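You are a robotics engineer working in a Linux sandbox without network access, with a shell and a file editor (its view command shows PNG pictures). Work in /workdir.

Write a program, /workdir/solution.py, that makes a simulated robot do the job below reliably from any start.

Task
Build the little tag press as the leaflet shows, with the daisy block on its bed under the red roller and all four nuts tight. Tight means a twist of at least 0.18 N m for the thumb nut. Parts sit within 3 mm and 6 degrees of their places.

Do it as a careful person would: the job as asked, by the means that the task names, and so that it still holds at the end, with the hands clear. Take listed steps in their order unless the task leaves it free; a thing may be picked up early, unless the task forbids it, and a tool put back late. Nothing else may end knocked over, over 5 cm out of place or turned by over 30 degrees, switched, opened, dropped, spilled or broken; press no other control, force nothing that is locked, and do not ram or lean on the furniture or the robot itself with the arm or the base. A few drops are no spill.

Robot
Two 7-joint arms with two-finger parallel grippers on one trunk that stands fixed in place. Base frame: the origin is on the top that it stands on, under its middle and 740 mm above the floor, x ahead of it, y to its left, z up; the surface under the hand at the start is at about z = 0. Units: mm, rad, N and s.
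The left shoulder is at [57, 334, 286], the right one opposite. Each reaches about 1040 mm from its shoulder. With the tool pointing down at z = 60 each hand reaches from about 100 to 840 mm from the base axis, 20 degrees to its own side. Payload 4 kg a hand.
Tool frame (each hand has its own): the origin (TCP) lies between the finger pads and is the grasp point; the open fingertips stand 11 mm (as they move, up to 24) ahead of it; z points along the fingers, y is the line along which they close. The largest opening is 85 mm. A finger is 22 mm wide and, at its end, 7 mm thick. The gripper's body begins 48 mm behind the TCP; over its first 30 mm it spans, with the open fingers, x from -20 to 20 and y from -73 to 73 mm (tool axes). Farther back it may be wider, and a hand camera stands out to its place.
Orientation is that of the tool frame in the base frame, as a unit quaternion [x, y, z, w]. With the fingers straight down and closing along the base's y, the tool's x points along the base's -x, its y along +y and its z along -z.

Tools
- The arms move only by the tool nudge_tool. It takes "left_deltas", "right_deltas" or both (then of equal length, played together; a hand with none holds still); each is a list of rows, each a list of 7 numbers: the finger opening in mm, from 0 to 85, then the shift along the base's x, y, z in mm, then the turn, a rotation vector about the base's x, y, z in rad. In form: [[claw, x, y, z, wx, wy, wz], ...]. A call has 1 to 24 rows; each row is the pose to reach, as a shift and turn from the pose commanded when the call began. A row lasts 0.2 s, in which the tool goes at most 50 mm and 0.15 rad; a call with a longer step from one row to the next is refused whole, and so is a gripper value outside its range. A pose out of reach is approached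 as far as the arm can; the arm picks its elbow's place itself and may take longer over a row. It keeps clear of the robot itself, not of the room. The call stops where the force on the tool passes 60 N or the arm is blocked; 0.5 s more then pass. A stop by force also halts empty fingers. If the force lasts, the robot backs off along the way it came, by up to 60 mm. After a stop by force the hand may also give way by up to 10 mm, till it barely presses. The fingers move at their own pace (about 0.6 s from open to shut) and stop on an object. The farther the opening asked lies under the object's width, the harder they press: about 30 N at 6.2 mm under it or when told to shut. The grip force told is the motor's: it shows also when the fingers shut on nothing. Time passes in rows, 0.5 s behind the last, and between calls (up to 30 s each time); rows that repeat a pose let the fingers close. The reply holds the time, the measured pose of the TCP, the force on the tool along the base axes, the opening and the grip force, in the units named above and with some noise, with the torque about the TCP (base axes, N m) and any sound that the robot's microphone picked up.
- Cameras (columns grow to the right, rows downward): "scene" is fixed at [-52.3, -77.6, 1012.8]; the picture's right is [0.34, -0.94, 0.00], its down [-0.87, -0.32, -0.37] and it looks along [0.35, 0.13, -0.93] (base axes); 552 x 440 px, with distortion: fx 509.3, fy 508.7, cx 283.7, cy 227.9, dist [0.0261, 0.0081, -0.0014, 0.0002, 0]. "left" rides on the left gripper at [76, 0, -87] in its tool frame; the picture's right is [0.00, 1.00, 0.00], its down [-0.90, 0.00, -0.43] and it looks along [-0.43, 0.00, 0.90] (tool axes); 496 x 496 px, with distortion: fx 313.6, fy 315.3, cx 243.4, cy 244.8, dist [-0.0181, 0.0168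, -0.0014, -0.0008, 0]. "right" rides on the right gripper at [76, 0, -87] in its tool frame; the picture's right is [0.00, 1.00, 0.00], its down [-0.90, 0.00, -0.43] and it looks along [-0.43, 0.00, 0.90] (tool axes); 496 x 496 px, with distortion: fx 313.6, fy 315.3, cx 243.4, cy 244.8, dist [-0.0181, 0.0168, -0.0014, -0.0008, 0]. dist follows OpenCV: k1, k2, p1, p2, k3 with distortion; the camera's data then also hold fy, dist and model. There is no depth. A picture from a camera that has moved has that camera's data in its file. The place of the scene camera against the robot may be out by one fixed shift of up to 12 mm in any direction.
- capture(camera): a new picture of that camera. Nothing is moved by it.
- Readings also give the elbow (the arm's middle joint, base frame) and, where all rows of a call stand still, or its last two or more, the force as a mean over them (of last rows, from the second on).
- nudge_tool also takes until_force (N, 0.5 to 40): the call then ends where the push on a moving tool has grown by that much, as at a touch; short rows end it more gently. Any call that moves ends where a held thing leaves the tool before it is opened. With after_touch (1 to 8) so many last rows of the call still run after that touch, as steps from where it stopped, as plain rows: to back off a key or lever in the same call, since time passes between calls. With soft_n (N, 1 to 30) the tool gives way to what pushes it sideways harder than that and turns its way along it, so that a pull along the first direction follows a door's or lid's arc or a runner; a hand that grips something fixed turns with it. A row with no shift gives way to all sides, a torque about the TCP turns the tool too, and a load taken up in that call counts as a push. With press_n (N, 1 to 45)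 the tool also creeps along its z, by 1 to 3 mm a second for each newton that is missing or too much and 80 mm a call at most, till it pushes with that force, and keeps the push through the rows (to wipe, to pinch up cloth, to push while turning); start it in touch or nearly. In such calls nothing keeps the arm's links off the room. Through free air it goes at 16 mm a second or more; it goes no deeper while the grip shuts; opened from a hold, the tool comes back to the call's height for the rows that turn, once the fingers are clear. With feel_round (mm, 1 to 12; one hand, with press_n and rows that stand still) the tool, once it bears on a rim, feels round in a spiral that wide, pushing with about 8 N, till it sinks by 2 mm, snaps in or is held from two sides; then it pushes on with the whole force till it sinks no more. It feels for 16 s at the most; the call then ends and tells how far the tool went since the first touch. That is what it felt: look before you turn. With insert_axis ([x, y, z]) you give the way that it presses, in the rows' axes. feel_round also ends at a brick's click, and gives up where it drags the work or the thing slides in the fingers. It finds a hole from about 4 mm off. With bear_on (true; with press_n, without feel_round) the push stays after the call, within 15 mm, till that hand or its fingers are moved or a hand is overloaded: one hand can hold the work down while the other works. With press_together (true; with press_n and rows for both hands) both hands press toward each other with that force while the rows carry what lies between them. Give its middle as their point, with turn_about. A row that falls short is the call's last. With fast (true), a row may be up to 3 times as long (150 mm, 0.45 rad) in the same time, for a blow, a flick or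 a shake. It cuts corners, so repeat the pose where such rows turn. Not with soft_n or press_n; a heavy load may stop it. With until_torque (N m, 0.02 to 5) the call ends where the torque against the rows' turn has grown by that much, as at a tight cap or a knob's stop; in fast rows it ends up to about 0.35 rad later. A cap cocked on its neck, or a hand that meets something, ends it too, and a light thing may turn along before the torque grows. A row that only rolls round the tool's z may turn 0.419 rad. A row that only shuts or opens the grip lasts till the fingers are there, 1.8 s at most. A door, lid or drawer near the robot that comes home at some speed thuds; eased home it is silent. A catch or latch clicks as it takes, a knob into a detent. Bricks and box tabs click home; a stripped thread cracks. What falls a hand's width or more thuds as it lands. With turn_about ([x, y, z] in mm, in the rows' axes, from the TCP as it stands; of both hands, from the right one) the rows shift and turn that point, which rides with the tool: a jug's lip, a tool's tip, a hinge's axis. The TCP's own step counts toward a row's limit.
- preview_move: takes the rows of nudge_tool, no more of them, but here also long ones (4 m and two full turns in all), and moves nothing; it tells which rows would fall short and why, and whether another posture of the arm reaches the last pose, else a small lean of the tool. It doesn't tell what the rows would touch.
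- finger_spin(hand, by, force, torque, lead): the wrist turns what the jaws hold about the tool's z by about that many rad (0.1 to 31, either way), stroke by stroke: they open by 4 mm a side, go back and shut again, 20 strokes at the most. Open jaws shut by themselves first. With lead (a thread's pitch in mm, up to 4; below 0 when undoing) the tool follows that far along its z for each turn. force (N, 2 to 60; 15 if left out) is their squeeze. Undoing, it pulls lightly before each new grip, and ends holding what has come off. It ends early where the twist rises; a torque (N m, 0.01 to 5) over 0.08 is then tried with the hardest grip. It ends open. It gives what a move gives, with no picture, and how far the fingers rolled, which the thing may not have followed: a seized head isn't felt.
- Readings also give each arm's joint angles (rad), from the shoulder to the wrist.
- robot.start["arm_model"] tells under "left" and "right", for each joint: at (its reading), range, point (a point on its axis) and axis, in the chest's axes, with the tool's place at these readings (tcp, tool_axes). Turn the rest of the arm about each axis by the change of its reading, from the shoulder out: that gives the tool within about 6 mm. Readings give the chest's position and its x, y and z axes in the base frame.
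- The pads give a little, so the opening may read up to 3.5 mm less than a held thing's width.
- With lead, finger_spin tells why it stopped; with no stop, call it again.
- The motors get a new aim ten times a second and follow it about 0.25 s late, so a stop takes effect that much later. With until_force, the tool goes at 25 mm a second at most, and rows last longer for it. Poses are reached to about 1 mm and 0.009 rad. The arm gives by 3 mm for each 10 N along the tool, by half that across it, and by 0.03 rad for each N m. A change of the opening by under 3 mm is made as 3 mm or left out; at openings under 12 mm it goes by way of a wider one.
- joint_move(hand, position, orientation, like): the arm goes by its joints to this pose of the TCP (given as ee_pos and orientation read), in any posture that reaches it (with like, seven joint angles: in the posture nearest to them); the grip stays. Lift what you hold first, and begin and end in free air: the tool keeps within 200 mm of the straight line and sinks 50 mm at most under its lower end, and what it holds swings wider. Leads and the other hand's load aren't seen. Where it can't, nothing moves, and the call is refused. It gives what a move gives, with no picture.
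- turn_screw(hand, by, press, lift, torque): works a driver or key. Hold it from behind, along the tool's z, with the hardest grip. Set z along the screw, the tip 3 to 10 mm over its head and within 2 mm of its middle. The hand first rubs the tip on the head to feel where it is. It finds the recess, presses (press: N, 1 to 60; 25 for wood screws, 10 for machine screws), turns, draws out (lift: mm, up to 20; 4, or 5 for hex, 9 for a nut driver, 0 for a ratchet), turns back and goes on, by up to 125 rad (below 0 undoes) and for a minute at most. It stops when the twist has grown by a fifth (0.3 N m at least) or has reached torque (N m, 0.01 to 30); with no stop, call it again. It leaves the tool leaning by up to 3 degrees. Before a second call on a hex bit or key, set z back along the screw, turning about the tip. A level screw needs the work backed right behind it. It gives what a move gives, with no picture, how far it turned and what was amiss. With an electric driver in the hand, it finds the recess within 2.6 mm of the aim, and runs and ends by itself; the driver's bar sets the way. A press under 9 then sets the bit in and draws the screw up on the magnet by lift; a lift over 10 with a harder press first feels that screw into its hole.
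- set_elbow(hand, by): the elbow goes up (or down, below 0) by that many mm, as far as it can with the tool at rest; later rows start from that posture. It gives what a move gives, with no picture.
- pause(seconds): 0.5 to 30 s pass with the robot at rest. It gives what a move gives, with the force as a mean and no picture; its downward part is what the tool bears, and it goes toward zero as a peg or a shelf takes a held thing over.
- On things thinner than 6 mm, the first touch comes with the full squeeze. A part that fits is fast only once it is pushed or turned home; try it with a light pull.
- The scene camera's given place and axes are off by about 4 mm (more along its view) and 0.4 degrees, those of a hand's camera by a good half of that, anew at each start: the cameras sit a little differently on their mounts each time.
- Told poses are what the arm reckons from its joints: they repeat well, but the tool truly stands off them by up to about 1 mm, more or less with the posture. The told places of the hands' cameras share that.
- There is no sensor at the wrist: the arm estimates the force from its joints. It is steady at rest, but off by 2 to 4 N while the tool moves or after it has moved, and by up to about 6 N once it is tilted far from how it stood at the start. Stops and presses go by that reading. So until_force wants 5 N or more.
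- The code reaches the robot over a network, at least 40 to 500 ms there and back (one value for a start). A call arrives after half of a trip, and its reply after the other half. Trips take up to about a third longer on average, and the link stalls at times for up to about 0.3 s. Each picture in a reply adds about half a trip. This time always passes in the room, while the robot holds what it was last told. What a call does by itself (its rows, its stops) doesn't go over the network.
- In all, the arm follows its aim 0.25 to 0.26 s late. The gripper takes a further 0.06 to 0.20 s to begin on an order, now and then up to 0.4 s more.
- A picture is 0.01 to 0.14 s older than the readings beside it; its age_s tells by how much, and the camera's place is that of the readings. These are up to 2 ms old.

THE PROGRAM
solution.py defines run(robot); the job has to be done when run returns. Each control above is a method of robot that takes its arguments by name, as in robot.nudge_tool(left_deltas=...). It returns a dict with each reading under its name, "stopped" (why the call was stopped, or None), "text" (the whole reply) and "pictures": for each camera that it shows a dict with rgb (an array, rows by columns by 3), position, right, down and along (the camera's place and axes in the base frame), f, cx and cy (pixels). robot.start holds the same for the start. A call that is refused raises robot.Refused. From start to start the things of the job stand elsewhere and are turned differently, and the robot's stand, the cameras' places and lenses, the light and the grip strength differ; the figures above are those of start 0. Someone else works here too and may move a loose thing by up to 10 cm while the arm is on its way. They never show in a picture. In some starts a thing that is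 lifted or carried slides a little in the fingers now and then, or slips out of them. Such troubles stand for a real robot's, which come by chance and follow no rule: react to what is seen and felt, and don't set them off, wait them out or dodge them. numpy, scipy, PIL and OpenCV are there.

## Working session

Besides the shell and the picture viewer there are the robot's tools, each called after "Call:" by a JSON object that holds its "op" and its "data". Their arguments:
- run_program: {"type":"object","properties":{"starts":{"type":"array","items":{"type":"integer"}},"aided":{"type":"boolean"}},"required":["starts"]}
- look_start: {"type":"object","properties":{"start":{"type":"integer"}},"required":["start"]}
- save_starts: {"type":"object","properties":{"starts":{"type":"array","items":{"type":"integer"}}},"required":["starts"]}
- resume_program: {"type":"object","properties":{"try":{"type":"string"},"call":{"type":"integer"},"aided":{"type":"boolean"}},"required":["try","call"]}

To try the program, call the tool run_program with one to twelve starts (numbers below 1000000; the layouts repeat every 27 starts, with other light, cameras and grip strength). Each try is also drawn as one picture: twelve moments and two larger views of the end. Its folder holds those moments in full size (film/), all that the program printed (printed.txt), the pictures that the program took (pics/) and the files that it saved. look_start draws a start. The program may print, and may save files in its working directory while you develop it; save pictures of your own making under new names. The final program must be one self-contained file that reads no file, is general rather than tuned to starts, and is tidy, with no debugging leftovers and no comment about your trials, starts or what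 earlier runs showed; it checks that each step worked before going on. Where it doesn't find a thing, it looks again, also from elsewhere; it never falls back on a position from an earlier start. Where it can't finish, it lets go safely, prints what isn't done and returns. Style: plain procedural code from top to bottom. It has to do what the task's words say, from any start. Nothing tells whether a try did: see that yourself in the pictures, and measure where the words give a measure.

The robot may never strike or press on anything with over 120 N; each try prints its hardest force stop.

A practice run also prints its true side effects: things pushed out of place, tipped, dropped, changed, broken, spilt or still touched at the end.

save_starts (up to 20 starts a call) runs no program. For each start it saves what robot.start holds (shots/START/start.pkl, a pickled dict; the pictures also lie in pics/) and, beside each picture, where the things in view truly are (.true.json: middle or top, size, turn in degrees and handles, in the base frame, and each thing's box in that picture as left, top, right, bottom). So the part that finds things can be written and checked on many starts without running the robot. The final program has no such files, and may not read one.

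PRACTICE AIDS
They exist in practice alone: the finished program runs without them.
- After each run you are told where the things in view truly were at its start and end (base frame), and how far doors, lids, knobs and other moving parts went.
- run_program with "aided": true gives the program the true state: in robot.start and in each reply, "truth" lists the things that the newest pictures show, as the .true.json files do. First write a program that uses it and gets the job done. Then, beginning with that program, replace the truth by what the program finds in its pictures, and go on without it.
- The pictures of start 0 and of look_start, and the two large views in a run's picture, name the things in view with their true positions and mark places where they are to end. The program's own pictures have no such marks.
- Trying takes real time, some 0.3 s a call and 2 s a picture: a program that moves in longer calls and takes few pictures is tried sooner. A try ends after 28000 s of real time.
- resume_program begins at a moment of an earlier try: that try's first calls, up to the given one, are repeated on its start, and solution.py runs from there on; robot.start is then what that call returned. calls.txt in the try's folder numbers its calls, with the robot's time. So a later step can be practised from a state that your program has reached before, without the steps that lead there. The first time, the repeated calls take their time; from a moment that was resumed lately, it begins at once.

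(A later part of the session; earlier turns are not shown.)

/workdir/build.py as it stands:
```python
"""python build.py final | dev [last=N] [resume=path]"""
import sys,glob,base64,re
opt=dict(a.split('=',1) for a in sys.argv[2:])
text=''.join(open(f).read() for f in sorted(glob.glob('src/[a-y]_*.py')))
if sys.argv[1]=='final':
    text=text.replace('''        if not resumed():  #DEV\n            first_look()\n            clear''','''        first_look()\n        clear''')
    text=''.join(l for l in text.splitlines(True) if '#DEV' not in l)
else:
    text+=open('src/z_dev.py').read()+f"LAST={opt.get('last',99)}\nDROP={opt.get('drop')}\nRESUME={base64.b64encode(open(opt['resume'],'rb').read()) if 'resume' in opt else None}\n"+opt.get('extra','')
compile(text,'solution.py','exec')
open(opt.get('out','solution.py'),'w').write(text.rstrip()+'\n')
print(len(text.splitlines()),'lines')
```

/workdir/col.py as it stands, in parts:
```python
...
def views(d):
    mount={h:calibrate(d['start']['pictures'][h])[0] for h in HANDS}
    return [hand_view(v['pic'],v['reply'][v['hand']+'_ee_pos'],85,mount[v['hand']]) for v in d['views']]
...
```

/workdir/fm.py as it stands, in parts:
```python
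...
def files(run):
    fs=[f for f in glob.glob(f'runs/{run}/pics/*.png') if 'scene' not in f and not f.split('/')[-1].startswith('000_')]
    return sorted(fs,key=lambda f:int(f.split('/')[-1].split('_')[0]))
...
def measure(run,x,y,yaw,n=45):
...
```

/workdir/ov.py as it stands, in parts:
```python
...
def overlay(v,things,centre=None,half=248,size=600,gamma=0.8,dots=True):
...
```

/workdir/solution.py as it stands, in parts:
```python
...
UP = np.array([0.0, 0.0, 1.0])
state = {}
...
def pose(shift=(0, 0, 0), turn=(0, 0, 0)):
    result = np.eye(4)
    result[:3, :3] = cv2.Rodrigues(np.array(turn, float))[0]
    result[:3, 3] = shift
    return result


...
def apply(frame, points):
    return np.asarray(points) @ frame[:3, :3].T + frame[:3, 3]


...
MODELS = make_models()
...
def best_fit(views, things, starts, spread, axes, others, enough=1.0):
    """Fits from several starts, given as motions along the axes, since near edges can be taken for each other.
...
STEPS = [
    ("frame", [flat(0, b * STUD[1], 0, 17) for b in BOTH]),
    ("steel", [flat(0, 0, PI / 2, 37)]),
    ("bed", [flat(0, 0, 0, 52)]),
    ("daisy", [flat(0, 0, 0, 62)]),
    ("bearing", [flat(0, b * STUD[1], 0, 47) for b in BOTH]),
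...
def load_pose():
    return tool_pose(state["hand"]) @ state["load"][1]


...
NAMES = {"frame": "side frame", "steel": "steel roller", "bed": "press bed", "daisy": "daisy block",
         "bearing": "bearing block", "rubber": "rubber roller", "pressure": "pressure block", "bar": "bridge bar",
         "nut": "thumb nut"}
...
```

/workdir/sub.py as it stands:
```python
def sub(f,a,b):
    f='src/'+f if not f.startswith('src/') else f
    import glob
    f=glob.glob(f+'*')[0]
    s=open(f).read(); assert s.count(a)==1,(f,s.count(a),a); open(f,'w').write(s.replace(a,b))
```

View /tmp/s.png

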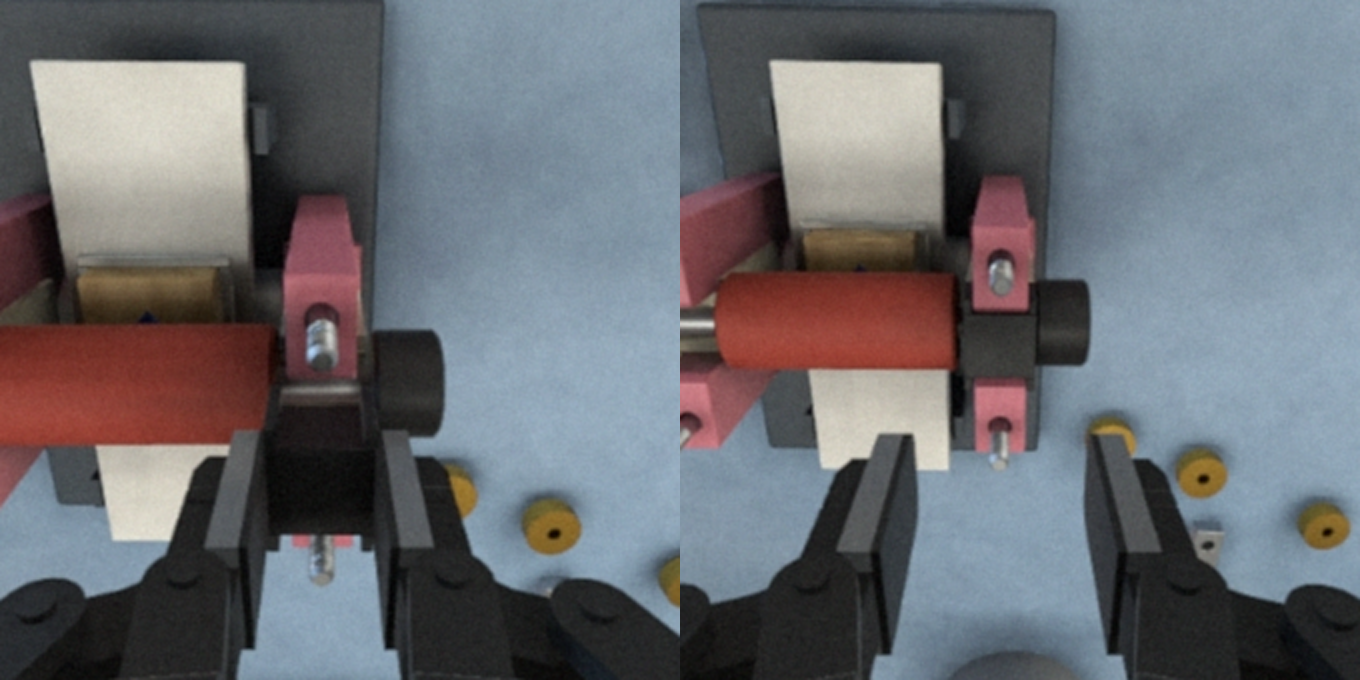

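```bash
cd /workdir && python - <<'E'
from sub import sub
sub('g_','"pressure": [(Y, 22, (0, 0, 10.5), 3.5, 0)]','"pressure": [(Y, 22, (0, 0, 10.5), 6.5, 0)]')
sub('i_','''        near, state["load"] = load_pose()[:3, 3], None
''','''        print(f"A {NAMES[part['kind']]} has slipped out of the fingers.")
        near, state["load"] = load_pose()[:3, 3], None
''')
E
python build.py final && diff final_033.py solution.py; df -h /workdir | tail -1
```

```text
2299 lines
1161c1161
<     "pressure": [(Y, 22, (0, 0, 10.5), 3.5, 0)], "bar": [(Y, 16, (0, 0, 2), 0, 0)],
---
>     "pressure": [(Y, 22, (0, 0, 10.5), 6.5, 0)], "bar": [(Y, 16, (0, 0, 2), 0, 0)],
2028a2029
>         print(f"A {NAMES[part['kind']]} has slipped out of the fingers.")
/dev/vda        252G  7.7G   74G  10% /
```

Call:
{"op": "run_program", "data": {"starts": [217,218,222,228,231,236,237,238,239,240,241,242]}}

```text
start 217: the program ran to its end; ended at 1755 s after 595 calls; force stops 0; side effects: none; picture: runs/034_start217/film.png
truly, at the start (base frame, mm): tag press base middle [505.0, 305.0, 69.0], turned 180.0 degrees; side frame middle [701.0, 421.0, 50.0], turned 54.0 degrees; bearing block middle [451.0, 171.0, 25.0], turned 32.0 degrees; pressure block middle [660.0, 267.0, 9.0], turned -127.0 degrees; bridge bar middle [608.0, 460.0, 5.0], turned 19.0 degrees; side frame middle [101.0, 477.0, 50.0], turned -86.0 degrees; bearing block middle [369.0, 172.0, 25.0], turned 9.0 degrees; pressure block middle [479.0, 456.0, 9.0], turned -69.0 degrees; bridge bar middle [340.0, 317.0, 5.0], turned -132.0 degrees; steel roller middle [850.0, 269.0, 21.0], turned -152.0 degrees; rubber roller middle [910.0, 301.0, 22.0], turned -152.0 degrees; press bed middle [115.0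, 204.0, 7.0], turned 176.0 degrees; daisy relief block middle [239.0, 141.0, 9.0], turned -82.0 degrees; thumb nut middle [361.0, 423.0, 8.0], turned -97.0 degrees; thumb nut middle [268.0, 260.0, 8.0], turned -99.0 degrees; thumb nut middle [20.0, 98.0, 8.0], turned -105.0 degrees
truly, at the end (base frame, mm): tag press base middle [505.0, 305.0, 69.0], turned 180.0 degrees; side frame middle [504.0, 255.0, 67.0], turned 0.0 degrees; pressure block middle [505.0, 354.0, 107.0], turned 179.0 degrees; bridge bar middle [504.0, 255.0, 122.0], turned 0.0 degrees; side frame middle [505.0, 354.0, 67.0], turned -180.0 degrees; bearing block middle [505.0, 355.0, 72.0], turned 0.0 degrees; pressure block middle [504.0, 255.0, 107.0], turned 180.0 degrees; bridge bar middle [505.0, 354.0, 122.0], turned 180.0 degrees; steel roller middle [505.0, 304.0, 37.0], turned 180.0 degrees; rubber roller middle [505.0, 304.0, 96.0], turned -1.0 degrees; press bed middle [504.0, 305.0, 59.0], turned 0.0 degrees; daisy relief block middle [505.0, 305.0, 71.0], turned -180.0 degrees; thumb nut middle [532.0, 355.0, 134.0], turned -109.0 degrees; thumb nut middle [532.0, 255.0, 134.0], turned -113.0 degrees; thumb nut middle [478.0, 355.0, 134.0], turned -120.0 degrees; thumb nut middle [478.0, 255.0, 134.0], turned 132.0 degrees
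The press is built.

start 218: the program ran to its end; ended at 1832 s after 662 calls; force stops 0; side effects: none; picture: runs/034_start218/film.png
truly, at the start (base frame, mm): tag press base middle [256.0, 528.0, 69.0], turned 168.0 degrees; side frame middle [805.0, 97.0, 50.0], turned 14.0 degrees; bearing block middle [740.0, 446.0, 25.0], turned 73.0 degrees; pressure block middle [591.0, 469.0, 9.0], turned -70.0 degrees; bridge bar middle [532.0, 459.0, 5.0], turned 96.0 degrees; side frame middle [332.0, 213.0, 50.0], turned -139.0 degrees; bearing block middle [475.0, 248.0, 25.0], turned -109.0 degrees; pressure block middle [108.0, 117.0, 9.0], turned -40.0 degrees; steel roller middle [731.0, 269.0, 21.0], turned 155.0 degrees; rubber roller middle [793.0, 240.0, 22.0], turned 155.0 degrees; press bed middle [210.0, 354.0, 7.0], turned 165.0 degrees; thumb nut middle [558.0, 313.0, 8.0], turned 87.0 degrees; thumb nut middle [535.0, 245.0, 8.0], turned -23.0 degrees; thumb nut middle [216.0, 122.0, 8.0], turned -106.0 degrees; thumb nut middle [410.0, 363.0, 8.0], turned 0.0 degrees; leaflet middle [535.0, 33.0, 133.0], turned -178.0 degrees
truly, at the end (base frame, mm): tag press base middle [256.0, 528.0, 69.0], turned 168.0 degrees; side frame middle [245.0, 480.0, 67.0], turned -13.0 degrees; pressure block middle [267.0, 577.0, 107.0], turned 167.0 degrees; bridge bar middle [267.0, 577.0, 122.0], turned -13.0 degrees; side frame middle [268.0, 577.0, 67.0], turned 168.0 degrees; bearing block middle [268.0, 578.0, 72.0], turned -12.0 degrees; pressure block middle [246.0, 480.0, 107.0], turned 167.0 degrees; bridge bar middle [245.0, 480.0, 122.0], turned 167.0 degrees; steel roller middle [257.0, 529.0, 37.0], turned 167.0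 degrees; rubber roller middle [256.0, 529.0, 96.0], turned -12.0 degrees; press bed middle [256.0, 528.0, 59.0], turned -12.0 degrees; daisy relief block middle [257.0, 528.0, 71.0], turned 168.0 degrees; thumb nut middle [219.0, 485.0, 134.0], turned 35.0 degrees; thumb nut middle [293.0, 571.0, 134.0], turned 105.0 degrees; thumb nut middle [272.0, 473.0, 134.0], turned -57.0 degrees; thumb nut middle [240.0, 582.0, 134.0], turned -24.0 degrees
A bridge bar has slipped out of the fingers.
The press is built.

start 222: the program ran to its end; ended at 2017 s after 753 calls; force stops 0; side effects: none; picture: runs/034_start222/film.png
truly, at the start (base frame, mm): tag press base middle [234.0, -223.0, 69.0], turned -24.0 degrees; side frame middle [-4.0, 118.0, 50.0], turned -10.0 degrees; bearing block middle [374.0, -63.0, 25.0], turned -26.0 degrees; pressure block middle [120.0, 189.0, 9.0], turned -28.0 degrees; bridge bar middle [123.0, -85.0, 5.0], turned 98.0 degrees; side frame middle [544.0, -453.0, 50.0], turned 60.0 degrees; bearing block middle [648.0, -229.0, 25.0], turned -76.0 degrees; pressure block middle [354.0, -9.0, 9.0], turned 2.0 degrees; bridge bar middle [450.0, -335.0, 5.0], turned 134.0 degrees; steel roller middle [189.0, 7.0, 21.0], turned -44.0 degrees; rubber roller middle [140.0, 54.0, 22.0], turned -44.0 degrees; press bed middle [557.0, -212.0, 7.0], turned 55.0 degrees; daisy relief block middle [361.0, -135.0, 9.0], turned -153.0 degrees; thumb nut middle [688.0, -196.0, 8.0], turned -178.0 degrees; thumb nut middle [710.0, -427.0, 8.0], turned -111.0 degrees; thumb nut middle [435.0, -388.0, 8.0], turned -20.0 degrees
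truly, at the end (base frame, mm): tag press base middle [234.0, -223.0, 69.0], turned -24.0 degrees; side frame middle [255.0, -178.0, 67.0], turned 156.0 degrees; bearing block middle [256.0, -178.0, 72.0], turned -24.0 degrees; pressure block middle [214.0, -269.0, 107.0], turned 154.0 degrees; bridge bar middle [255.0, -178.0, 122.0], turned 155.0 degrees; side frame middle [214.0, -269.0, 67.0], turned -25.0 degrees; bearing block middle [214.0, -269.0, 72.0], turned 155.0 degrees; pressure block middle [255.0, -178.0, 107.0], turned 156.0 degrees; bridge bar middle [214.0, -270.0, 122.0], turned -25.0 degrees; steel roller middle [235.0, -224.0, 37.0], turned 156.0 degrees; rubber roller middle [235.0, -223.0, 96.0], turned 156.0 degrees; press bed middle [235.0, -224.0, 59.0], turned 156.0 degrees; daisy relief block middle [235.0, -224.0, 71.0], turned 156.0 degrees; thumb nut middle [279.0, -189.0, 134.0], turned -66.0 degrees; thumb nut middle [238.0, -280.0, 134.0], turned 179.0 degrees; thumb nut middle [230.0, -167.0, 134.0], turned 92.0 degrees
A side frame has slipped out of the fingers.
A thumb nut has slipped out of the fingers.
A thumb nut has slipped out of the fingers.
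The press is built.

start 228: the program ran to its end; ended at 2067 s after 733 calls; force stops 0; side effects: none; picture: runs/034_start228/film.png
truly, at the start (base frame, mm): tag press base middle [285.0, -87.0, 69.0], turned -93.0 degrees; side frame middle [349.0, 114.0, 50.0], turned -44.0 degrees; bearing block middle [170.0, 36.0, 25.0], turned -166.0 degrees; pressure block middle [411.0, -8.0, 9.0], turned -111.0 degrees; bridge bar middle [411.0, -118.0, 5.0], turned -134.0 degrees; side frame middle [394.0, -501.0, 50.0], turned -117.0 degrees; bearing block middle [165.0, -217.0, 25.0], turned -161.0 degrees; pressure block middle [480.0, -461.0, 9.0], turned 169.0 degrees; bridge bar middle [574.0, -359.0, 5.0], turned -168.0 degrees; steel roller middle [401.0, 199.0, 21.0], turned -87.0 degrees; rubber roller middle [398.0, 267.0, 22.0], turned -87.0 degrees; press bed middle [228.0, -414.0, 7.0], turned 168.0 degrees; daisy relief block middle [406.0, -205.0, 9.0], turned -57.0 degrees; thumb nut middle [144.0, -164.0, 8.0], turned -176.0 degrees; thumb nut middle [123.0, -42.0, 8.0], turned -148.0 degrees; thumb nut middle [358.0, -333.0, 8.0], turned -60.0 degrees
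truly, at the end (base frame, mm): tag press base middle [285.0, -87.0, 69.0], turned -94.0 degrees; side frame middle [336.0, -91.0, 67.0], turned -93.0 degrees; pressure block middle [335.0, -91.0, 107.0], turned 86.0 degrees; bridge bar middle [236.0, -84.0, 122.0], turned 87.0 degrees; side frame middle [235.0, -85.0, 67.0], turned -93.0 degrees; bearing block middle [336.0, -91.0, 72.0], turned 87.0 degrees; pressure block middle [236.0, -85.0, 107.0], turned 87.0 degrees; bridge bar middle [335.0, -91.0, 122.0], turned -93.0 degrees; steel roller middle [286.0, -87.0, 37.0], turned -93.0 degrees; rubber roller middle [285.0, -88.0, 96.0], turned 87.0 degrees; press bed middle [285.0, -88.0, 59.0], turned -93.0 degrees; daisy relief block middle [285.0, -88.0, 71.0], turned -93.0 degrees; thumb nut middle [237.0, -57.0, 134.0], turned -98.0 degrees; thumb nut middle [234.0, -111.0, 134.0], turned -81.0 degrees; thumb nut middle [333.0, -117.0, 134.0], turned 157.0 degrees; thumb nut middle [337.0, -63.0, 134.0], turned 121.0 degrees
A side frame has slipped out of the fingers.
A bridge bar has slipped out of the fingers.
A bridge bar has slipped out of the fingers.
The press is built.

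start 231: the program ran to its end; ended at 2314 s after 896 calls; force stops 0; side effects: none; picture: runs/034_start231/film.png
truly, at the start (base frame, mm): tag press base middle [492.0, 186.0, 69.0], turned -178.0 degrees; side frame middle [909.0, 203.0, 50.0], turned 137.0 degrees; bearing block middle [726.0, 310.0, 25.0], turned -120.0 degrees; pressure block middle [591.0, 49.0, 9.0], turned 15.0 degrees; bridge bar middle [464.0, 316.0, 5.0], turned -11.0 degrees; side frame middle [143.0, 394.0, 50.0], turned -84.0 degrees; bearing block middle [235.0, 343.0, 25.0], turned -30.0 degrees; pressure block middle [463.0, 46.0, 9.0], turned 172.0 degrees; bridge bar middle [408.0, 365.0, 5.0], turned 11.0 degrees; steel roller middle [696.0, 185.0, 21.0], turned 152.0 degrees; rubber roller middle [756.0, 153.0, 22.0], turned 152.0 degrees; press bed middle [201.0, 171.0, 7.0], turned -77.0 degrees; daisy relief block middle [27.0, 160.0, 9.0], turned -103.0 degrees; thumb nut middle [134.0, 313.0, 8.0], turned 81.0 degrees; thumb nut middle [73.0, 42.0, 8.0], turned 66.0 degrees; thumb nut middle [290.0, 107.0, 8.0], turned -52.0 degrees
truly, at the end (base frame, mm): tag press base middle [492.0, 186.0, 69.0], turned -178.0 degrees; side frame middle [490.0, 236.0, 67.0], turned 3.0 degrees; pressure block middle [494.0, 136.0, 107.0], turned 2.0 degrees; bridge bar middle [490.0, 235.0, 122.0], turned -178.0 degrees; side frame middle [494.0, 136.0, 67.0], turned -178.0 degrees; bearing block middle [490.0, 236.0, 72.0], turned -178.0 degrees; pressure block middle [490.0, 235.0, 107.0], turned -178.0 degrees; bridge bar middle [494.0, 136.0, 122.0], turned 1.0 degrees; steel roller middle [492.0, 186.0, 37.0], turned 3.0 degrees; rubber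 roller middle [492.0, 186.0, 96.0], turned -177.0 degrees; press bed middle [493.0, 186.0, 59.0], turned 2.0 degrees; daisy relief block middle [494.0, 186.0, 71.0], turned 2.0 degrees; thumb nut middle [521.0, 137.0, 134.0], turned 149.0 degrees; thumb nut middle [463.0, 235.0, 134.0], turned -112.0 degrees; thumb nut middle [517.0, 237.0, 134.0], turned -67.0 degrees; thumb nut middle [467.0, 135.0, 134.0], turned -142.0 degrees
A press bed has slipped out of the fingers.
A daisy block has slipped out of the fingers.
A bearing block has slipped out of the fingers.
A bearing block has slipped out of the fingers.
A thumb nut has slipped out of the fingers.
A thumb nut has slipped out of the fingers.
The press is built.

start 236: the program ran to its end; ended at 1817 s after 584 calls; force stops 0; side effects: none; picture: runs/034_start236/film.png
truly, at the start (base frame, mm): tag press base middle [353.0, 64.0, 69.0], turned -105.0 degrees; side frame middle [520.0, 298.0, 50.0], turned 83.0 degrees; bearing block middle [177.0, 67.0, 25.0], turned -24.0 degrees; pressure block middle [213.0, -39.0, 9.0], turned -164.0 degrees; bridge bar middle [183.0, 139.0, 5.0], turned -6.0 degrees; side frame middle [294.0, -178.0, 50.0], turned -3.0 degrees; bearing block middle [249.0, -233.0, 25.0], turned 140.0 degrees; pressure block middle [103.0, -78.0, 9.0], turned 20.0 degrees; bridge bar middle [190.0, -280.0, 5.0], turned -170.0 degrees; steel roller middle [286.0, 316.0, 21.0], turned -107.0 degrees; rubber roller middle [306.0, 381.0, 22.0], turned -107.0 degrees; press bed middle [382.0, -360.0, 7.0], turned -85.0 degrees; daisy relief block middle [499.0, -370.0, 9.0], turned -100.0 degrees; thumb nut middle [167.0, 18.0, 8.0], turned -85.0 degrees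; thumb nut middle [415.0, -129.0, 8.0], turned 38.0 degrees; thumb nut middle [289.0, -458.0, 8.0], turned -171.0 degrees
truly, at the end (base frame, mm): tag press base middle [353.0, 64.0, 69.0], turned -105.0 degrees; side frame middle [305.0, 76.0, 67.0], turned -105.0 degrees; bearing block middle [401.0, 51.0, 72.0], turned -105.0 degrees; pressure block middle [401.0, 51.0, 107.0], turned -105.0 degrees; bridge bar middle [305.0, 76.0, 122.0], turned 76.0 degrees; side frame middle [401.0, 50.0, 67.0], turned 75.0 degrees; bearing block middle [305.0, 75.0, 72.0], turned 75.0 degrees; pressure block middle [305.0, 75.0, 107.0], turned 75.0 degrees; bridge bar middle [402.0, 50.0, 122.0], turned -104.0 degrees; steel roller middle [353.0, 63.0, 37.0], turned -105.0 degrees; rubber roller middle [353.0, 63.0, 96.0], turned -105.0 degrees; press bed middle [353.0, 63.0, 59.0], turned 75.0 degrees; daisy relief block middle [353.0, 63.0, 71.0], turned -105.0 degrees; thumb nut middle [312.0, 103.0, 134.0], turned -23.0 degrees; thumb nut middle [395.0, 25.0, 134.0], turned 64.0 degrees; thumb nut middle [408.0, 77.0, 134.0], turned -120.0 degrees
A side frame has slipped out of the fingers.
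The press is built.

start 237: the program ran to its end; ended at 1974 s after 681 calls; force stops 0; side effects: none; picture: runs/034_start237/film.png
truly, at the start (base frame, mm): tag press base middle [263.0, -169.0, 69.0], turned -48.0 degrees; side frame middle [51.0, -97.0, 50.0], turned -163.0 degrees; bearing block middle [302.0, 235.0, 25.0], turned -136.0 degrees; pressure block middle [393.0, -73.0, 9.0], turned 58.0 degrees; bridge bar middle [156.0, -259.0, 5.0], turned -158.0 degrees; side frame middle [615.0, -468.0, 50.0], turned -39.0 degrees; bearing block middle [432.0, -169.0, 25.0], turned -130.0 degrees; pressure block middle [99.0, -136.0, 9.0], turned 50.0 degrees; bridge bar middle [645.0, -189.0, 5.0], turned -165.0 degrees; steel roller middle [145.0, 128.0, 21.0], turned -40.0 degrees; rubber roller middle [94.0, 172.0, 22.0], turned -40.0 degrees; press bed middle [493.0, -327.0, 7.0], turned -26.0 degrees; daisy relief block middle [291.0, -369.0, 9.0], turned 97.0 degrees; thumb nut middle [321.0, -437.0, 8.0], turned 125.0 degrees; thumb nut middle [349.0, -322.0, 8.0], turned -95.0 degrees; thumb nut middle [414.0, -222.0, 8.0], turned 159.0 degrees
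truly, at the end (base frame, mm): tag press base middle [263.0, -169.0, 69.0], turned -48.0 degrees; side frame middle [301.0, -136.0, 67.0], turned -48.0 degrees; bearing block middle [226.0, -202.0, 72.0], turned 131.0 degrees; pressure block middle [301.0, -136.0, 107.0], turned 132.0 degrees; bridge bar middle [301.0, -137.0, 122.0], turned 131.0 degrees; side frame middle [226.0, -203.0, 67.0], turned -48.0 degrees; bearing block middle [301.0, -136.0, 72.0], turned 131.0 degrees; pressure block middle [226.0, -202.0, 107.0], turned 132.0 degrees; bridge bar middle [226.0, -202.0, 122.0], turned -49.0 degrees; steel roller middle [263.0, -169.0, 37.0], turned -48.0 degrees; rubber roller middle [263.0, -169.0, 96.0], turned -49.0 degrees; press bed middle [264.0, -169.0, 59.0], turned -48.0 degrees; daisy relief block middle [264.0, -169.0, 71.0], turned 131.0 degrees; thumb nut middle [244.0, -222.0, 134.0], turned 68.0 degrees; thumb nut middle [283.0, -115.0, 134.0], turned 23.0 degrees; thumb nut middle [208.0, -182.0, 134.0], turned 9.0 degrees
A press bed has slipped out of the fingers.
A thumb nut has slipped out of the fingers.
A thumb nut has slipped out of the fingers.
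The press is built.

start 238: the program ran to its end; ended at 1802 s after 633 calls; force stops 0; side effects: none; picture: runs/034_start238/film.png
truly, at the start (base frame, mm): tag press base middle [510.0, 373.0, 69.0], turned -103.0 degrees; side frame middle [684.0, 199.0, 50.0], turned 2.0 degrees; bearing block middle [687.0, 367.0, 25.0], turned 0.0 degrees; pressure block middle [352.0, 248.0, 9.0], turned 125.0 degrees; bridge bar middle [657.0, 301.0, 5.0], turned -108.0 degrees; side frame middle [184.0, 56.0, 50.0], turned 10.0 degrees; bearing block middle [357.0, 308.0, 25.0], turned 12.0 degrees; pressure block middle [521.0, 196.0, 9.0], turned -62.0 degrees; bridge bar middle [340.0, 184.0, 5.0], turned 160.0 degrees; steel roller middle [802.0, 397.0, 21.0], turned 147.0 degrees; rubber roller middle [859.0, 360.0, 22.0], turned 147.0 degrees; press bed middle [100.0, 535.0, 7.0], turned -62.0 degrees; daisy relief block middle [221.0, 164.0, 9.0], turned -51.0 degrees; thumb nut middle [384.0, 442.0, 8.0], turned -24.0 degrees; thumb nut middle [331.0, 407.0, 8.0], turned -48.0 degrees; thumb nut middle [234.0, 253.0, 8.0], turned -79.0 degrees
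truly, at the end (base frame, mm): tag press base middle [510.0, 373.0, 69.0], turned -103.0 degrees; side frame middle [559.0, 361.0, 67.0], turned 78.0 degrees; bearing block middle [559.0, 361.0, 72.0], turned 77.0 degrees; pressure block middle [461.0, 385.0, 107.0], turned 76.0 degrees; bridge bar middle [559.0, 361.0, 122.0], turned -103.0 degrees; side frame middle [462.0, 385.0, 67.0], turned 77.0 degrees; pressure block middle [559.0, 361.0, 107.0], turned -103.0 degrees; bridge bar middle [461.0, 384.0, 122.0], turned 77.0 degrees; steel roller middle [511.0, 373.0, 37.0], turned 76.0 degrees; rubber roller middle [511.0, 373.0, 96.0], turned 76.0 degrees; press bed middle [510.0, 373.0, 59.0], turned -103.0 degrees; daisy relief block middle [510.0, 373.0, 71.0], turned -102.0 degrees; thumb nut middle [468.0, 411.0, 134.0], turned -16.0 degrees; thumb nut middle [553.0, 336.0, 134.0], turned 11.0 degrees; thumb nut middle [565.0, 388.0, 134.0], turned -21.0 degrees; thumb nut middle [455.0, 358.0, 134.0], turned 78.0 degrees
The press is built.

start 239: the program ran to its end; ended at 2443 s after 786 calls; force stops 0; side effects: none; picture: runs/034_start239/film.png
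truly, at the start (base frame, mm): tag press base middle [357.0, 95.0, 69.0], turned 90.0 degrees; side frame middle [127.0, 196.0, 50.0], turned -114.0 degrees; bearing block middle [444.0, 368.0, 25.0], turned 62.0 degrees; pressure block middle [347.0, 227.0, 9.0], turned -178.0 degrees; bridge bar middle [378.0, 534.0, 5.0], turned 168.0 degrees; side frame middle [210.0, -163.0, 50.0], turned -62.0 degrees; bearing block middle [362.0, -361.0, 25.0], turned -75.0 degrees; pressure block middle [491.0, -191.0, 9.0], turned 76.0 degrees; bridge bar middle [373.0, 307.0, 5.0], turned 173.0 degrees; steel roller middle [306.0, 395.0, 21.0], turned -95.0 degrees; rubber roller middle [312.0, 463.0, 22.0], turned -95.0 degrees; press bed middle [390.0, -150.0, 7.0], turned 112.0 degrees; daisy relief block middle [581.0, -190.0, 9.0], turned 20.0 degrees; thumb nut middle [137.0, -63.0, 8.0], turned 135.0 degrees; thumb nut middle [373.0, -288.0, 8.0], turned 21.0 degrees; thumb nut middle [566.0, -349.0, 8.0], turned -113.0 degrees
truly, at the end (base frame, mm): tag press base middle [357.0, 95.0, 69.0], turned 90.0 degrees; side frame middle [307.0, 95.0, 67.0], turned -91.0 degrees; bearing block middle [407.0, 94.0, 72.0], turned -90.0 degrees; pressure block middle [307.0, 95.0, 107.0], turned -90.0 degrees; bridge bar middle [407.0, 94.0, 122.0], turned -90.0 degrees; side frame middle [407.0, 94.0, 67.0], turned -90.0 degrees; bearing block middle [307.0, 94.0, 72.0], turned -91.0 degrees; pressure block middle [407.0, 94.0, 107.0], turned 90.0 degrees; bridge bar middle [308.0, 95.0, 122.0], turned 90.0 degrees; steel roller middle [357.0, 94.0, 37.0], turned -90.0 degrees; rubber roller middle [357.0, 94.0, 96.0], turned -91.0 degrees; press bed middle [357.0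, 94.0, 59.0], turned 90.0 degrees; daisy relief block middle [357.0, 95.0, 71.0], turned -90.0 degrees; thumb nut middle [308.0, 122.0, 134.0], turned -175.0 degrees; thumb nut middle [307.0, 68.0, 134.0], turned 94.0 degrees; thumb nut middle [408.0, 122.0, 134.0], turned -37.0 degrees
A daisy block has slipped out of the fingers.
A bearing block has slipped out of the fingers.
A bearing block has slipped out of the fingers.
A bearing block has slipped out of the fingers.
A pressure block has slipped out of the fingers.
The press is built.

start 240: the program ran to its end; ended at 1678 s after 565 calls; force stops 0; side effects: none; picture: runs/034_start240/film.png
truly, at the start (base frame, mm): tag press base middle [277.0, -167.0, 69.0], turned -97.0 degrees; side frame middle [356.0, 275.0, 50.0], turned -114.0 degrees; bearing block middle [212.0, 29.0, 25.0], turned 97.0 degrees; pressure block middle [405.0, -24.0, 9.0], turned -1.0 degrees; bridge bar middle [515.0, 79.0, 5.0], turned -46.0 degrees; side frame middle [551.0, -624.0, 50.0], turned -103.0 degrees; bearing block middle [255.0, -529.0, 25.0], turned -177.0 degrees; pressure block middle [402.0, -119.0, 9.0], turned -102.0 degrees; bridge bar middle [260.0, -383.0, 5.0], turned 77.0 degrees; steel roller middle [320.0, 62.0, 21.0], turned -77.0 degrees; rubber roller middle [304.0, 128.0, 22.0], turned -77.0 degrees; press bed middle [402.0, -599.0, 7.0], turned -11.0 degrees; daisy relief block middle [136.0, -603.0, 9.0], turned -117.0 degrees; thumb nut middle [99.0, -202.0, 8.0], turned 24.0 degrees; thumb nut middle [188.0, -414.0, 8.0], turned 132.0 degrees; thumb nut middle [360.0, -423.0, 8.0], turned 19.0 degrees
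truly, at the end (base frame, mm): tag press base middle [277.0, -167.0, 69.0], turned -97.0 degrees; side frame middle [228.0, -160.0, 67.0], turned -97.0 degrees; bearing block middle [328.0, -174.0, 72.0], turned -98.0 degrees; pressure block middle [328.0, -174.0, 107.0], turned -98.0 degrees; bridge bar middle [328.0, -173.0, 122.0], turned 83.0 degrees; side frame middle [327.0, -174.0, 67.0], turned -98.0 degrees; bearing block middle [229.0, -160.0, 72.0], turned 82.0 degrees; pressure block middle [228.0, -161.0, 107.0], turned -97.0 degrees; bridge bar middle [229.0, -160.0, 122.0], turned -97.0 degrees; steel roller middle [279.0, -167.0, 37.0], turned 82.0 degrees; rubber roller middle [279.0, -167.0, 96.0], turned 82.0 degrees; press bed middle [278.0, -167.0, 59.0], turned 83.0 degrees; daisy relief block middle [278.0, -167.0, 71.0], turned 83.0 degrees; thumb nut middle [231.0, -134.0, 134.0], turned 90.0 degrees; thumb nut middle [224.0, -188.0, 134.0], turned -164.0 degrees; thumb nut middle [324.0, -200.0, 134.0], turned 86.0 degrees
The press is built.

start 241: the program ran to its end; ended at 1749 s after 570 calls; force stops 0; side effects: none; picture: runs/034_start241/film.png
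truly, at the start (base frame, mm): tag press base middle [295.0, -99.0, 69.0], turned 38.0 degrees; side frame middle [99.0, -30.0, 50.0], turned 120.0 degrees; bearing block middle [186.0, 56.0, 25.0], turned 32.0 degrees; pressure block middle [204.0, -312.0, 9.0], turned 170.0 degrees; bridge bar middle [134.0, -183.0, 5.0], turned 76.0 degrees; side frame middle [530.0, -472.0, 50.0], turned -107.0 degrees; bearing block middle [195.0, -20.0, 25.0], turned 85.0 degrees; pressure block middle [318.0, -252.0, 9.0], turned -118.0 degrees; steel roller middle [130.0, 129.0, 21.0], turned -54.0 degrees; rubber roller middle [90.0, 183.0, 22.0], turned -54.0 degrees; press bed middle [451.0, -291.0, 7.0], turned -58.0 degrees; daisy relief block middle [640.0, -401.0, 9.0], turned 9.0 degrees; thumb nut middle [609.0, -509.0, 8.0], turned 18.0 degrees; thumb nut middle [664.0, -203.0, 8.0], turned 34.0 degrees; thumb nut middle [272.0, -361.0, 8.0], turned 117.0 degrees; thumb nut middle [755.0, -359.0, 8.0], turned 50.0 degrees
truly, at the end (base frame, mm): tag press base middle [295.0, -99.0, 69.0], turned 38.0 degrees; side frame middle [265.0, -59.0, 67.0], turned 38.0 degrees; bearing block middle [325.0, -139.0, 72.0], turned 37.0 degrees; pressure block middle [265.0, -59.0, 107.0], turned -142.0 degrees; bridge bar middle [326.0, -139.0, 122.0], turned 37.0 degrees; side frame middle [325.0, -139.0, 67.0], turned 38.0 degrees; bearing block middle [265.0, -59.0, 72.0], turned -142.0 degrees; pressure block middle [326.0, -139.0, 107.0], turned -142.0 degrees; bridge bar middle [265.0, -59.0, 122.0], turned -143.0 degrees; steel roller middle [296.0, -99.0, 37.0], turned 37.0 degrees; rubber roller middle [295.0, -99.0, 96.0], turned 37.0 degrees; press bed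 middle [295.0, -99.0, 59.0], turned 38.0 degrees; daisy relief block middle [295.0, -98.0, 71.0], turned 38.0 degrees; thumb nut middle [286.0, -43.0, 134.0], turned 131.0 degrees; thumb nut middle [305.0, -155.0, 134.0], turned 2.0 degrees; thumb nut middle [243.0, -76.0, 134.0], turned 139.0 degrees
The press is built.

start 242: the program ran to its end; ended at 1797 s after 648 calls; force stops 0; side effects: none; picture: runs/034_start242/film.png
truly, at the start (base frame, mm): tag press base middle [222.0, -13.0, 69.0], turned -2.0 degrees; side frame middle [598.0, 306.0, 50.0], turned 85.0 degrees; bearing block middle [354.0, 482.0, 25.0], turned -96.0 degrees; pressure block middle [224.0, 148.0, 9.0], turned -117.0 degrees; bridge bar middle [168.0, 265.0, 5.0], turned -37.0 degrees; side frame middle [104.0, -219.0, 50.0], turned 85.0 degrees; bearing block middle [479.0, -370.0, 25.0], turned -140.0 degrees; pressure block middle [399.0, -184.0, 9.0], turned -28.0 degrees; bridge bar middle [257.0, -229.0, 5.0], turned -21.0 degrees; steel roller middle [338.0, 297.0, 21.0], turned -94.0 degrees; rubber roller middle [344.0, 365.0, 22.0], turned -94.0 degrees; press bed middle [409.0, -367.0, 7.0], turned -87.0 degrees; daisy relief block middle [546.0, -247.0, 9.0], turned -145.0 degrees; thumb nut middle [409.0, -117.0, 8.0], turned -161.0 degrees; thumb nut middle [316.0, 106.0, 8.0], turned -7.0 degrees; thumb nut middle [252.0, -144.0, 8.0], turned -35.0 degrees
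truly, at the end (base frame, mm): tag press base middle [222.0, -13.0, 69.0], turned -2.0 degrees; side frame middle [221.0, -63.0, 67.0], turned -2.0 degrees; bearing block middle [225.0, 37.0, 72.0], turned -2.0 degrees; pressure block middle [225.0, 37.0, 107.0], turned 178.0 degrees; bridge bar middle [221.0, -63.0, 122.0], turned -2.0 degrees; side frame middle [224.0, 36.0, 67.0], turned -2.0 degrees; bearing block middle [221.0, -64.0, 72.0], turned 178.0 degrees; pressure block middle [221.0, -63.0, 107.0], turned 178.0 degrees; bridge bar middle [224.0, 36.0, 122.0], turned -2.0 degrees; steel roller middle [223.0, -13.0, 37.0], turned -2.0 degrees; rubber roller middle [223.0, -14.0, 96.0], turned 178.0 degrees; press bed middle [223.0, -13.0, 59.0], turned -2.0 degrees; daisy relief block middle [223.0, -13.0, 71.0], turned -2.0 degrees; thumb nut middle [251.0, 36.0, 134.0], turned -62.0 degrees; thumb nut middle [193.0, -62.0, 134.0], turned -35.0 degrees; thumb nut middle [197.0, 38.0, 134.0], turned 32.0 degrees
The press is built.
```

```bash
cd /workdir && export OMP_NUM_THREADS=1 OPENBLAS_NUM_THREADS=1 && cp solution.py final_034.py
cat > fm3.py <<'E'
from fm import *
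for a in sys.argv[1:]:
    run,x,y,yaw=a.split(',');r,views=measure(run,float(x),float(y),float(yaw))
    v,Q=views[-1]
    cv2.imwrite(f'/tmp/end_{run}.png',overlay(v,[],apply(Q,(0,0,95)),150,400,0.75,run[-3:]))
    seats=[(k,s) for k,ss in STEPS for s in ss];z=[]
    for i,(k,s) in enumerate(seats):
        if k!='nut': continue
        o=[(MODELS['base'],Q)]+[(MODELS[kk],Q@ss) for j,(kk,ss) in enumerate(seats) if j!=i]
        sh,m=best_fit([v],[(MODELS[k],Q@s)],[pose(h*UP) for h in (0,2.5,5)],(0.2,0.2,2,1e-3,1e-3,1e-4),Q@s,o);z.append(f'{(m@Q@s)[2,3]-(Q@s)[2,3]:.1f}')
    print(run[-3:],' '.join(f'{k[0][:3]}({o[0]:.1f},{o[1]:.1f})' for k,(o,n) in r.items()),'max',round(max(np.linalg.norm(o) for o,n in r.values()),1),'nut dz',*z,flush=True)
E
P=034_start; (python fm3.py ${P}217,505,305,180 ${P}218,256,528,168 ${P}222,234,-223,-24 ${P}228,285,-87,-93 ${P}231,492,186,-178 ${P}236,353,64,-105 > /tmp/a.txt &  python fm3.py ${P}237,263,-169,-48 ${P}238,510,373,-103 ${P}239,357,95,90 ${P}240,277,-167,-97 ${P}241,295,-99,38 ${P}242,222,-13,-2 > /tmp/b.txt; wait); cat /tmp/a.txt /tmp/b.txt
python - <<'E'
import cv2,glob,numpy as np
ims=[cv2.imread(f) for f in sorted(glob.glob('/tmp/end_034*'))]
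cv2.imwrite('/tmp/s.png',np.vstack([np.hstack(ims[i:i+4]) for i in range(0,12,4)]))
E
for r in runs/034_*; do echo -n "$(grep -c finger_spin $r/calls.txt) "; done; echo; cmp solution.py runs/034_start242/solution.py && echo same
```

```text
217 fra(0.3,0.1) fra(0.8,0.2) bed(0.9,-0.2) rub(0.1,0.7) bar(0.1,0.5) bar(0.7,0.1) max 0.9 nut dz -0.4 0.4 -0.1 -0.3
218 fra(-0.8,-0.8) fra(0.4,-0.3) bed(0.2,-0.3) rub(-0.0,-1.2) bar(-0.2,-0.3) bar(0.7,-0.4) max 1.2 nut dz -0.8 0.3 0.2 -0.3
222 fra(0.4,-0.1) fra(0.4,0.4) bed(0.8,0.4) rub(0.4,0.5) bar(0.6,-0.5) bar(0.4,-0.3) max 0.9 nut dz -0.4 -0.6 -1.3 0.4
228 fra(0.6,-0.1) fra(0.1,0.5) bed(0.6,0.4) rub(0.5,-0.2) bar(0.1,0.5) bar(0.0,-0.2) max 0.7 nut dz 0.0 0.5 0.0 0.6
231 fra(0.2,-0.2) bed(-0.9,-0.0) rub(-0.3,-0.1) bar(0.3,0.3) fra(0.1,0.1) bar(-0.2,-0.0) max 0.9 nut dz -0.3 0.2 -0.0 -0.3
236 fra(0.7,0.1) fra(0.7,0.1) bed(0.4,-0.3) rub(0.6,0.1) bar(0.8,0.4) bar(0.6,0.4) max 0.8 nut dz 0.0 0.0 0.2 1.0
237 fra(0.6,-0.3) fra(0.5,-0.2) bed(0.1,0.5) rub(-0.1,-0.5) bar(0.2,-0.5) bar(0.8,-0.2) max 0.8 nut dz -0.3 -0.1 0.5 0.4
238 fra(-0.8,0.1) fra(0.6,0.9) bed(0.4,-0.1) rub(0.5,1.0) bar(0.1,0.1) bar(0.7,0.9) max 1.1 nut dz -0.0 -0.8 1.0 0.7
239 fra(-0.3,0.3) fra(-0.1,0.7) bed(-0.4,0.1) rub(-0.5,1.5) bar(-0.2,0.4) bar(-0.1,0.0) max 1.6 nut dz -0.3 -0.4 -0.3 -0.2
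240 fra(-0.6,0.2) fra(0.2,0.5) bed(-0.3,0.3) rub(-0.2,1.3) bar(-0.6,0.6) bar(-0.1,0.5) max 1.4 nut dz -0.0 -0.1 -0.7 0.2
241 fra(-0.8,-0.0) fra(0.5,0.1) bed(-0.5,0.2) rub(-0.0,-0.1) bar(-0.8,-0.3) bar(0.0,-0.0) max 0.8 nut dz -0.1 -0.0 -0.7 -0.2
242 fra(0.6,-0.6) fra(0.5,-0.2) bed(0.9,-0.4) rub(1.1,-1.4) bar(0.3,-0.3) bar(0.6,-0.6) max 1.8 nut dz -0.0 -0.4 0.3 0.4
16 16 16 16 16 16 16 16 16 16 16 16 
same
```

View /tmp/s.png

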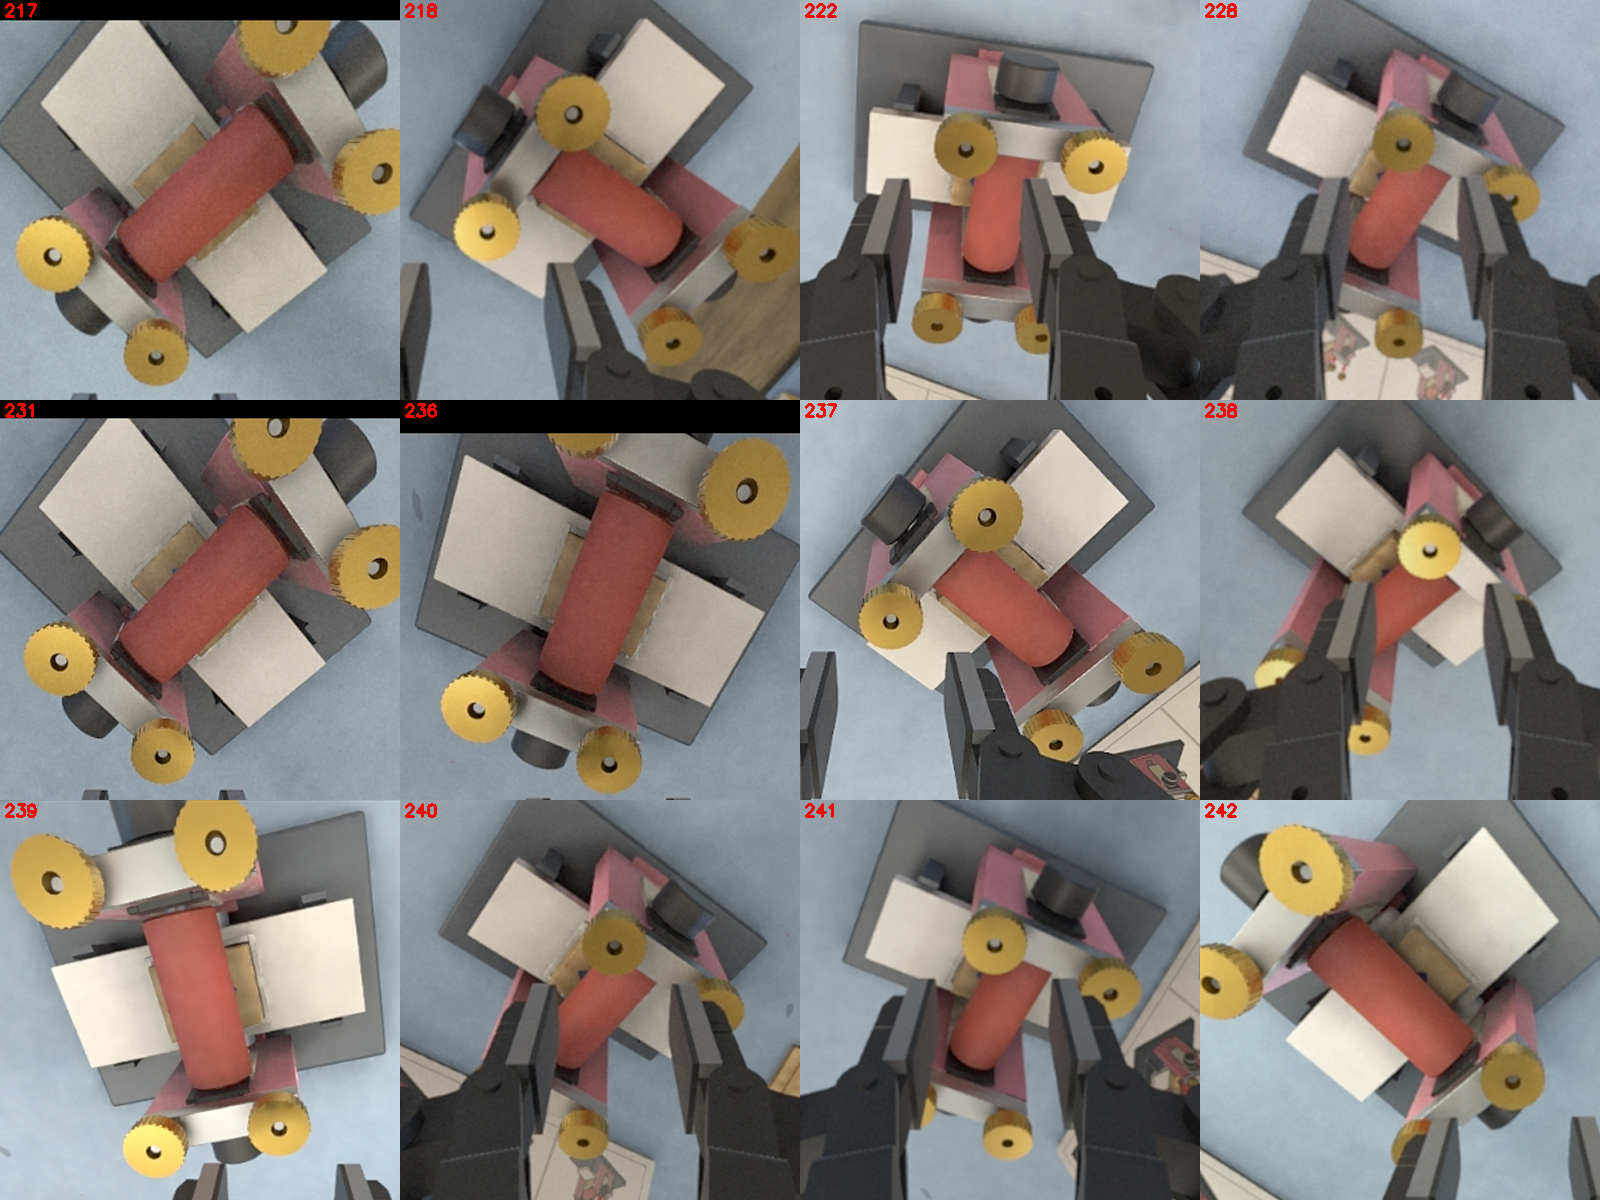

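```bash
cd /workdir && export OMP_NUM_THREADS=1 OPENBLAS_NUM_THREADS=1 && cmp solution.py runs/034_start240/solution.py && echo "solution.py is the file that ran" ; grep -c 'DEV\|note(\|keep(\|pickle\|truth' solution.py; grep -n '\bopen(' solution.py; cat runs/034_*/printed.txt | sort | uniq -c
python - <<'E'
from fm import *
fs=files('034_start240')[-3:]
cv2.imwrite('/tmp/s.png',np.hstack([cv2.imread(f) for f in fs]));print(fs)
E
```

```text
solution.py is the file that ran
0
      5 A bearing block has slipped out of the fingers.
      3 A bridge bar has slipped out of the fingers.
      2 A daisy block has slipped out of the fingers.
      2 A press bed has slipped out of the fingers.
      1 A pressure block has slipped out of the fingers.
      3 A side frame has slipped out of the fingers.
      6 A thumb nut has slipped out of the fingers.
     12 The press is built.
['runs/034_start240/pics/596_left.png', 'runs/034_start240/pics/613_left.png', 'runs/034_start240/pics/615_left.png']
```

View /tmp/s.png

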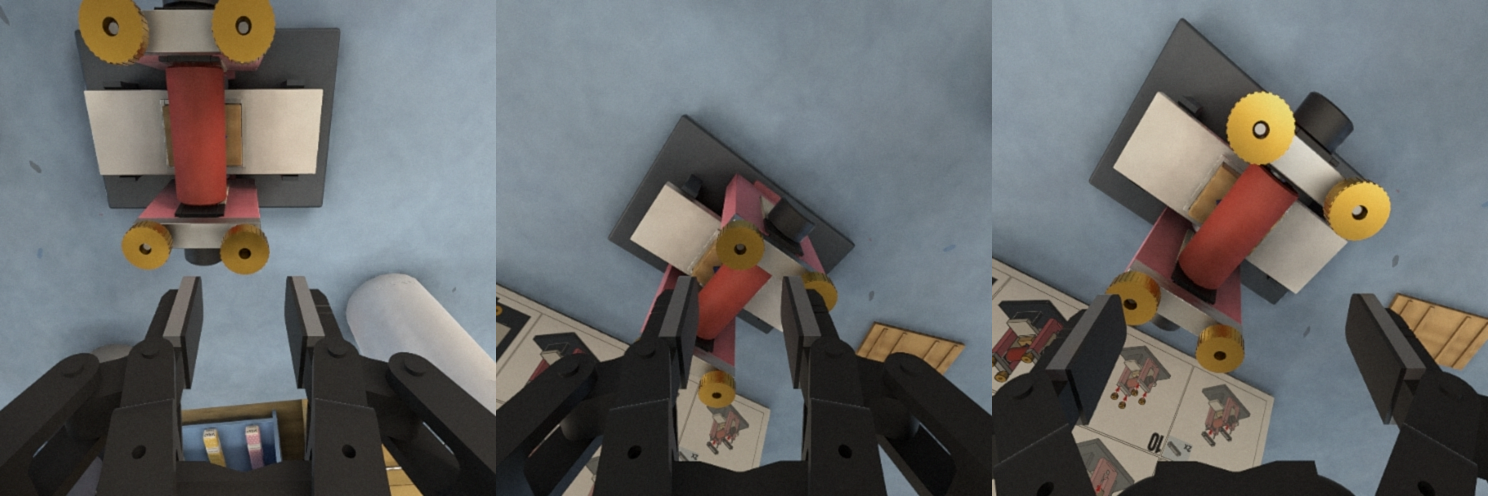

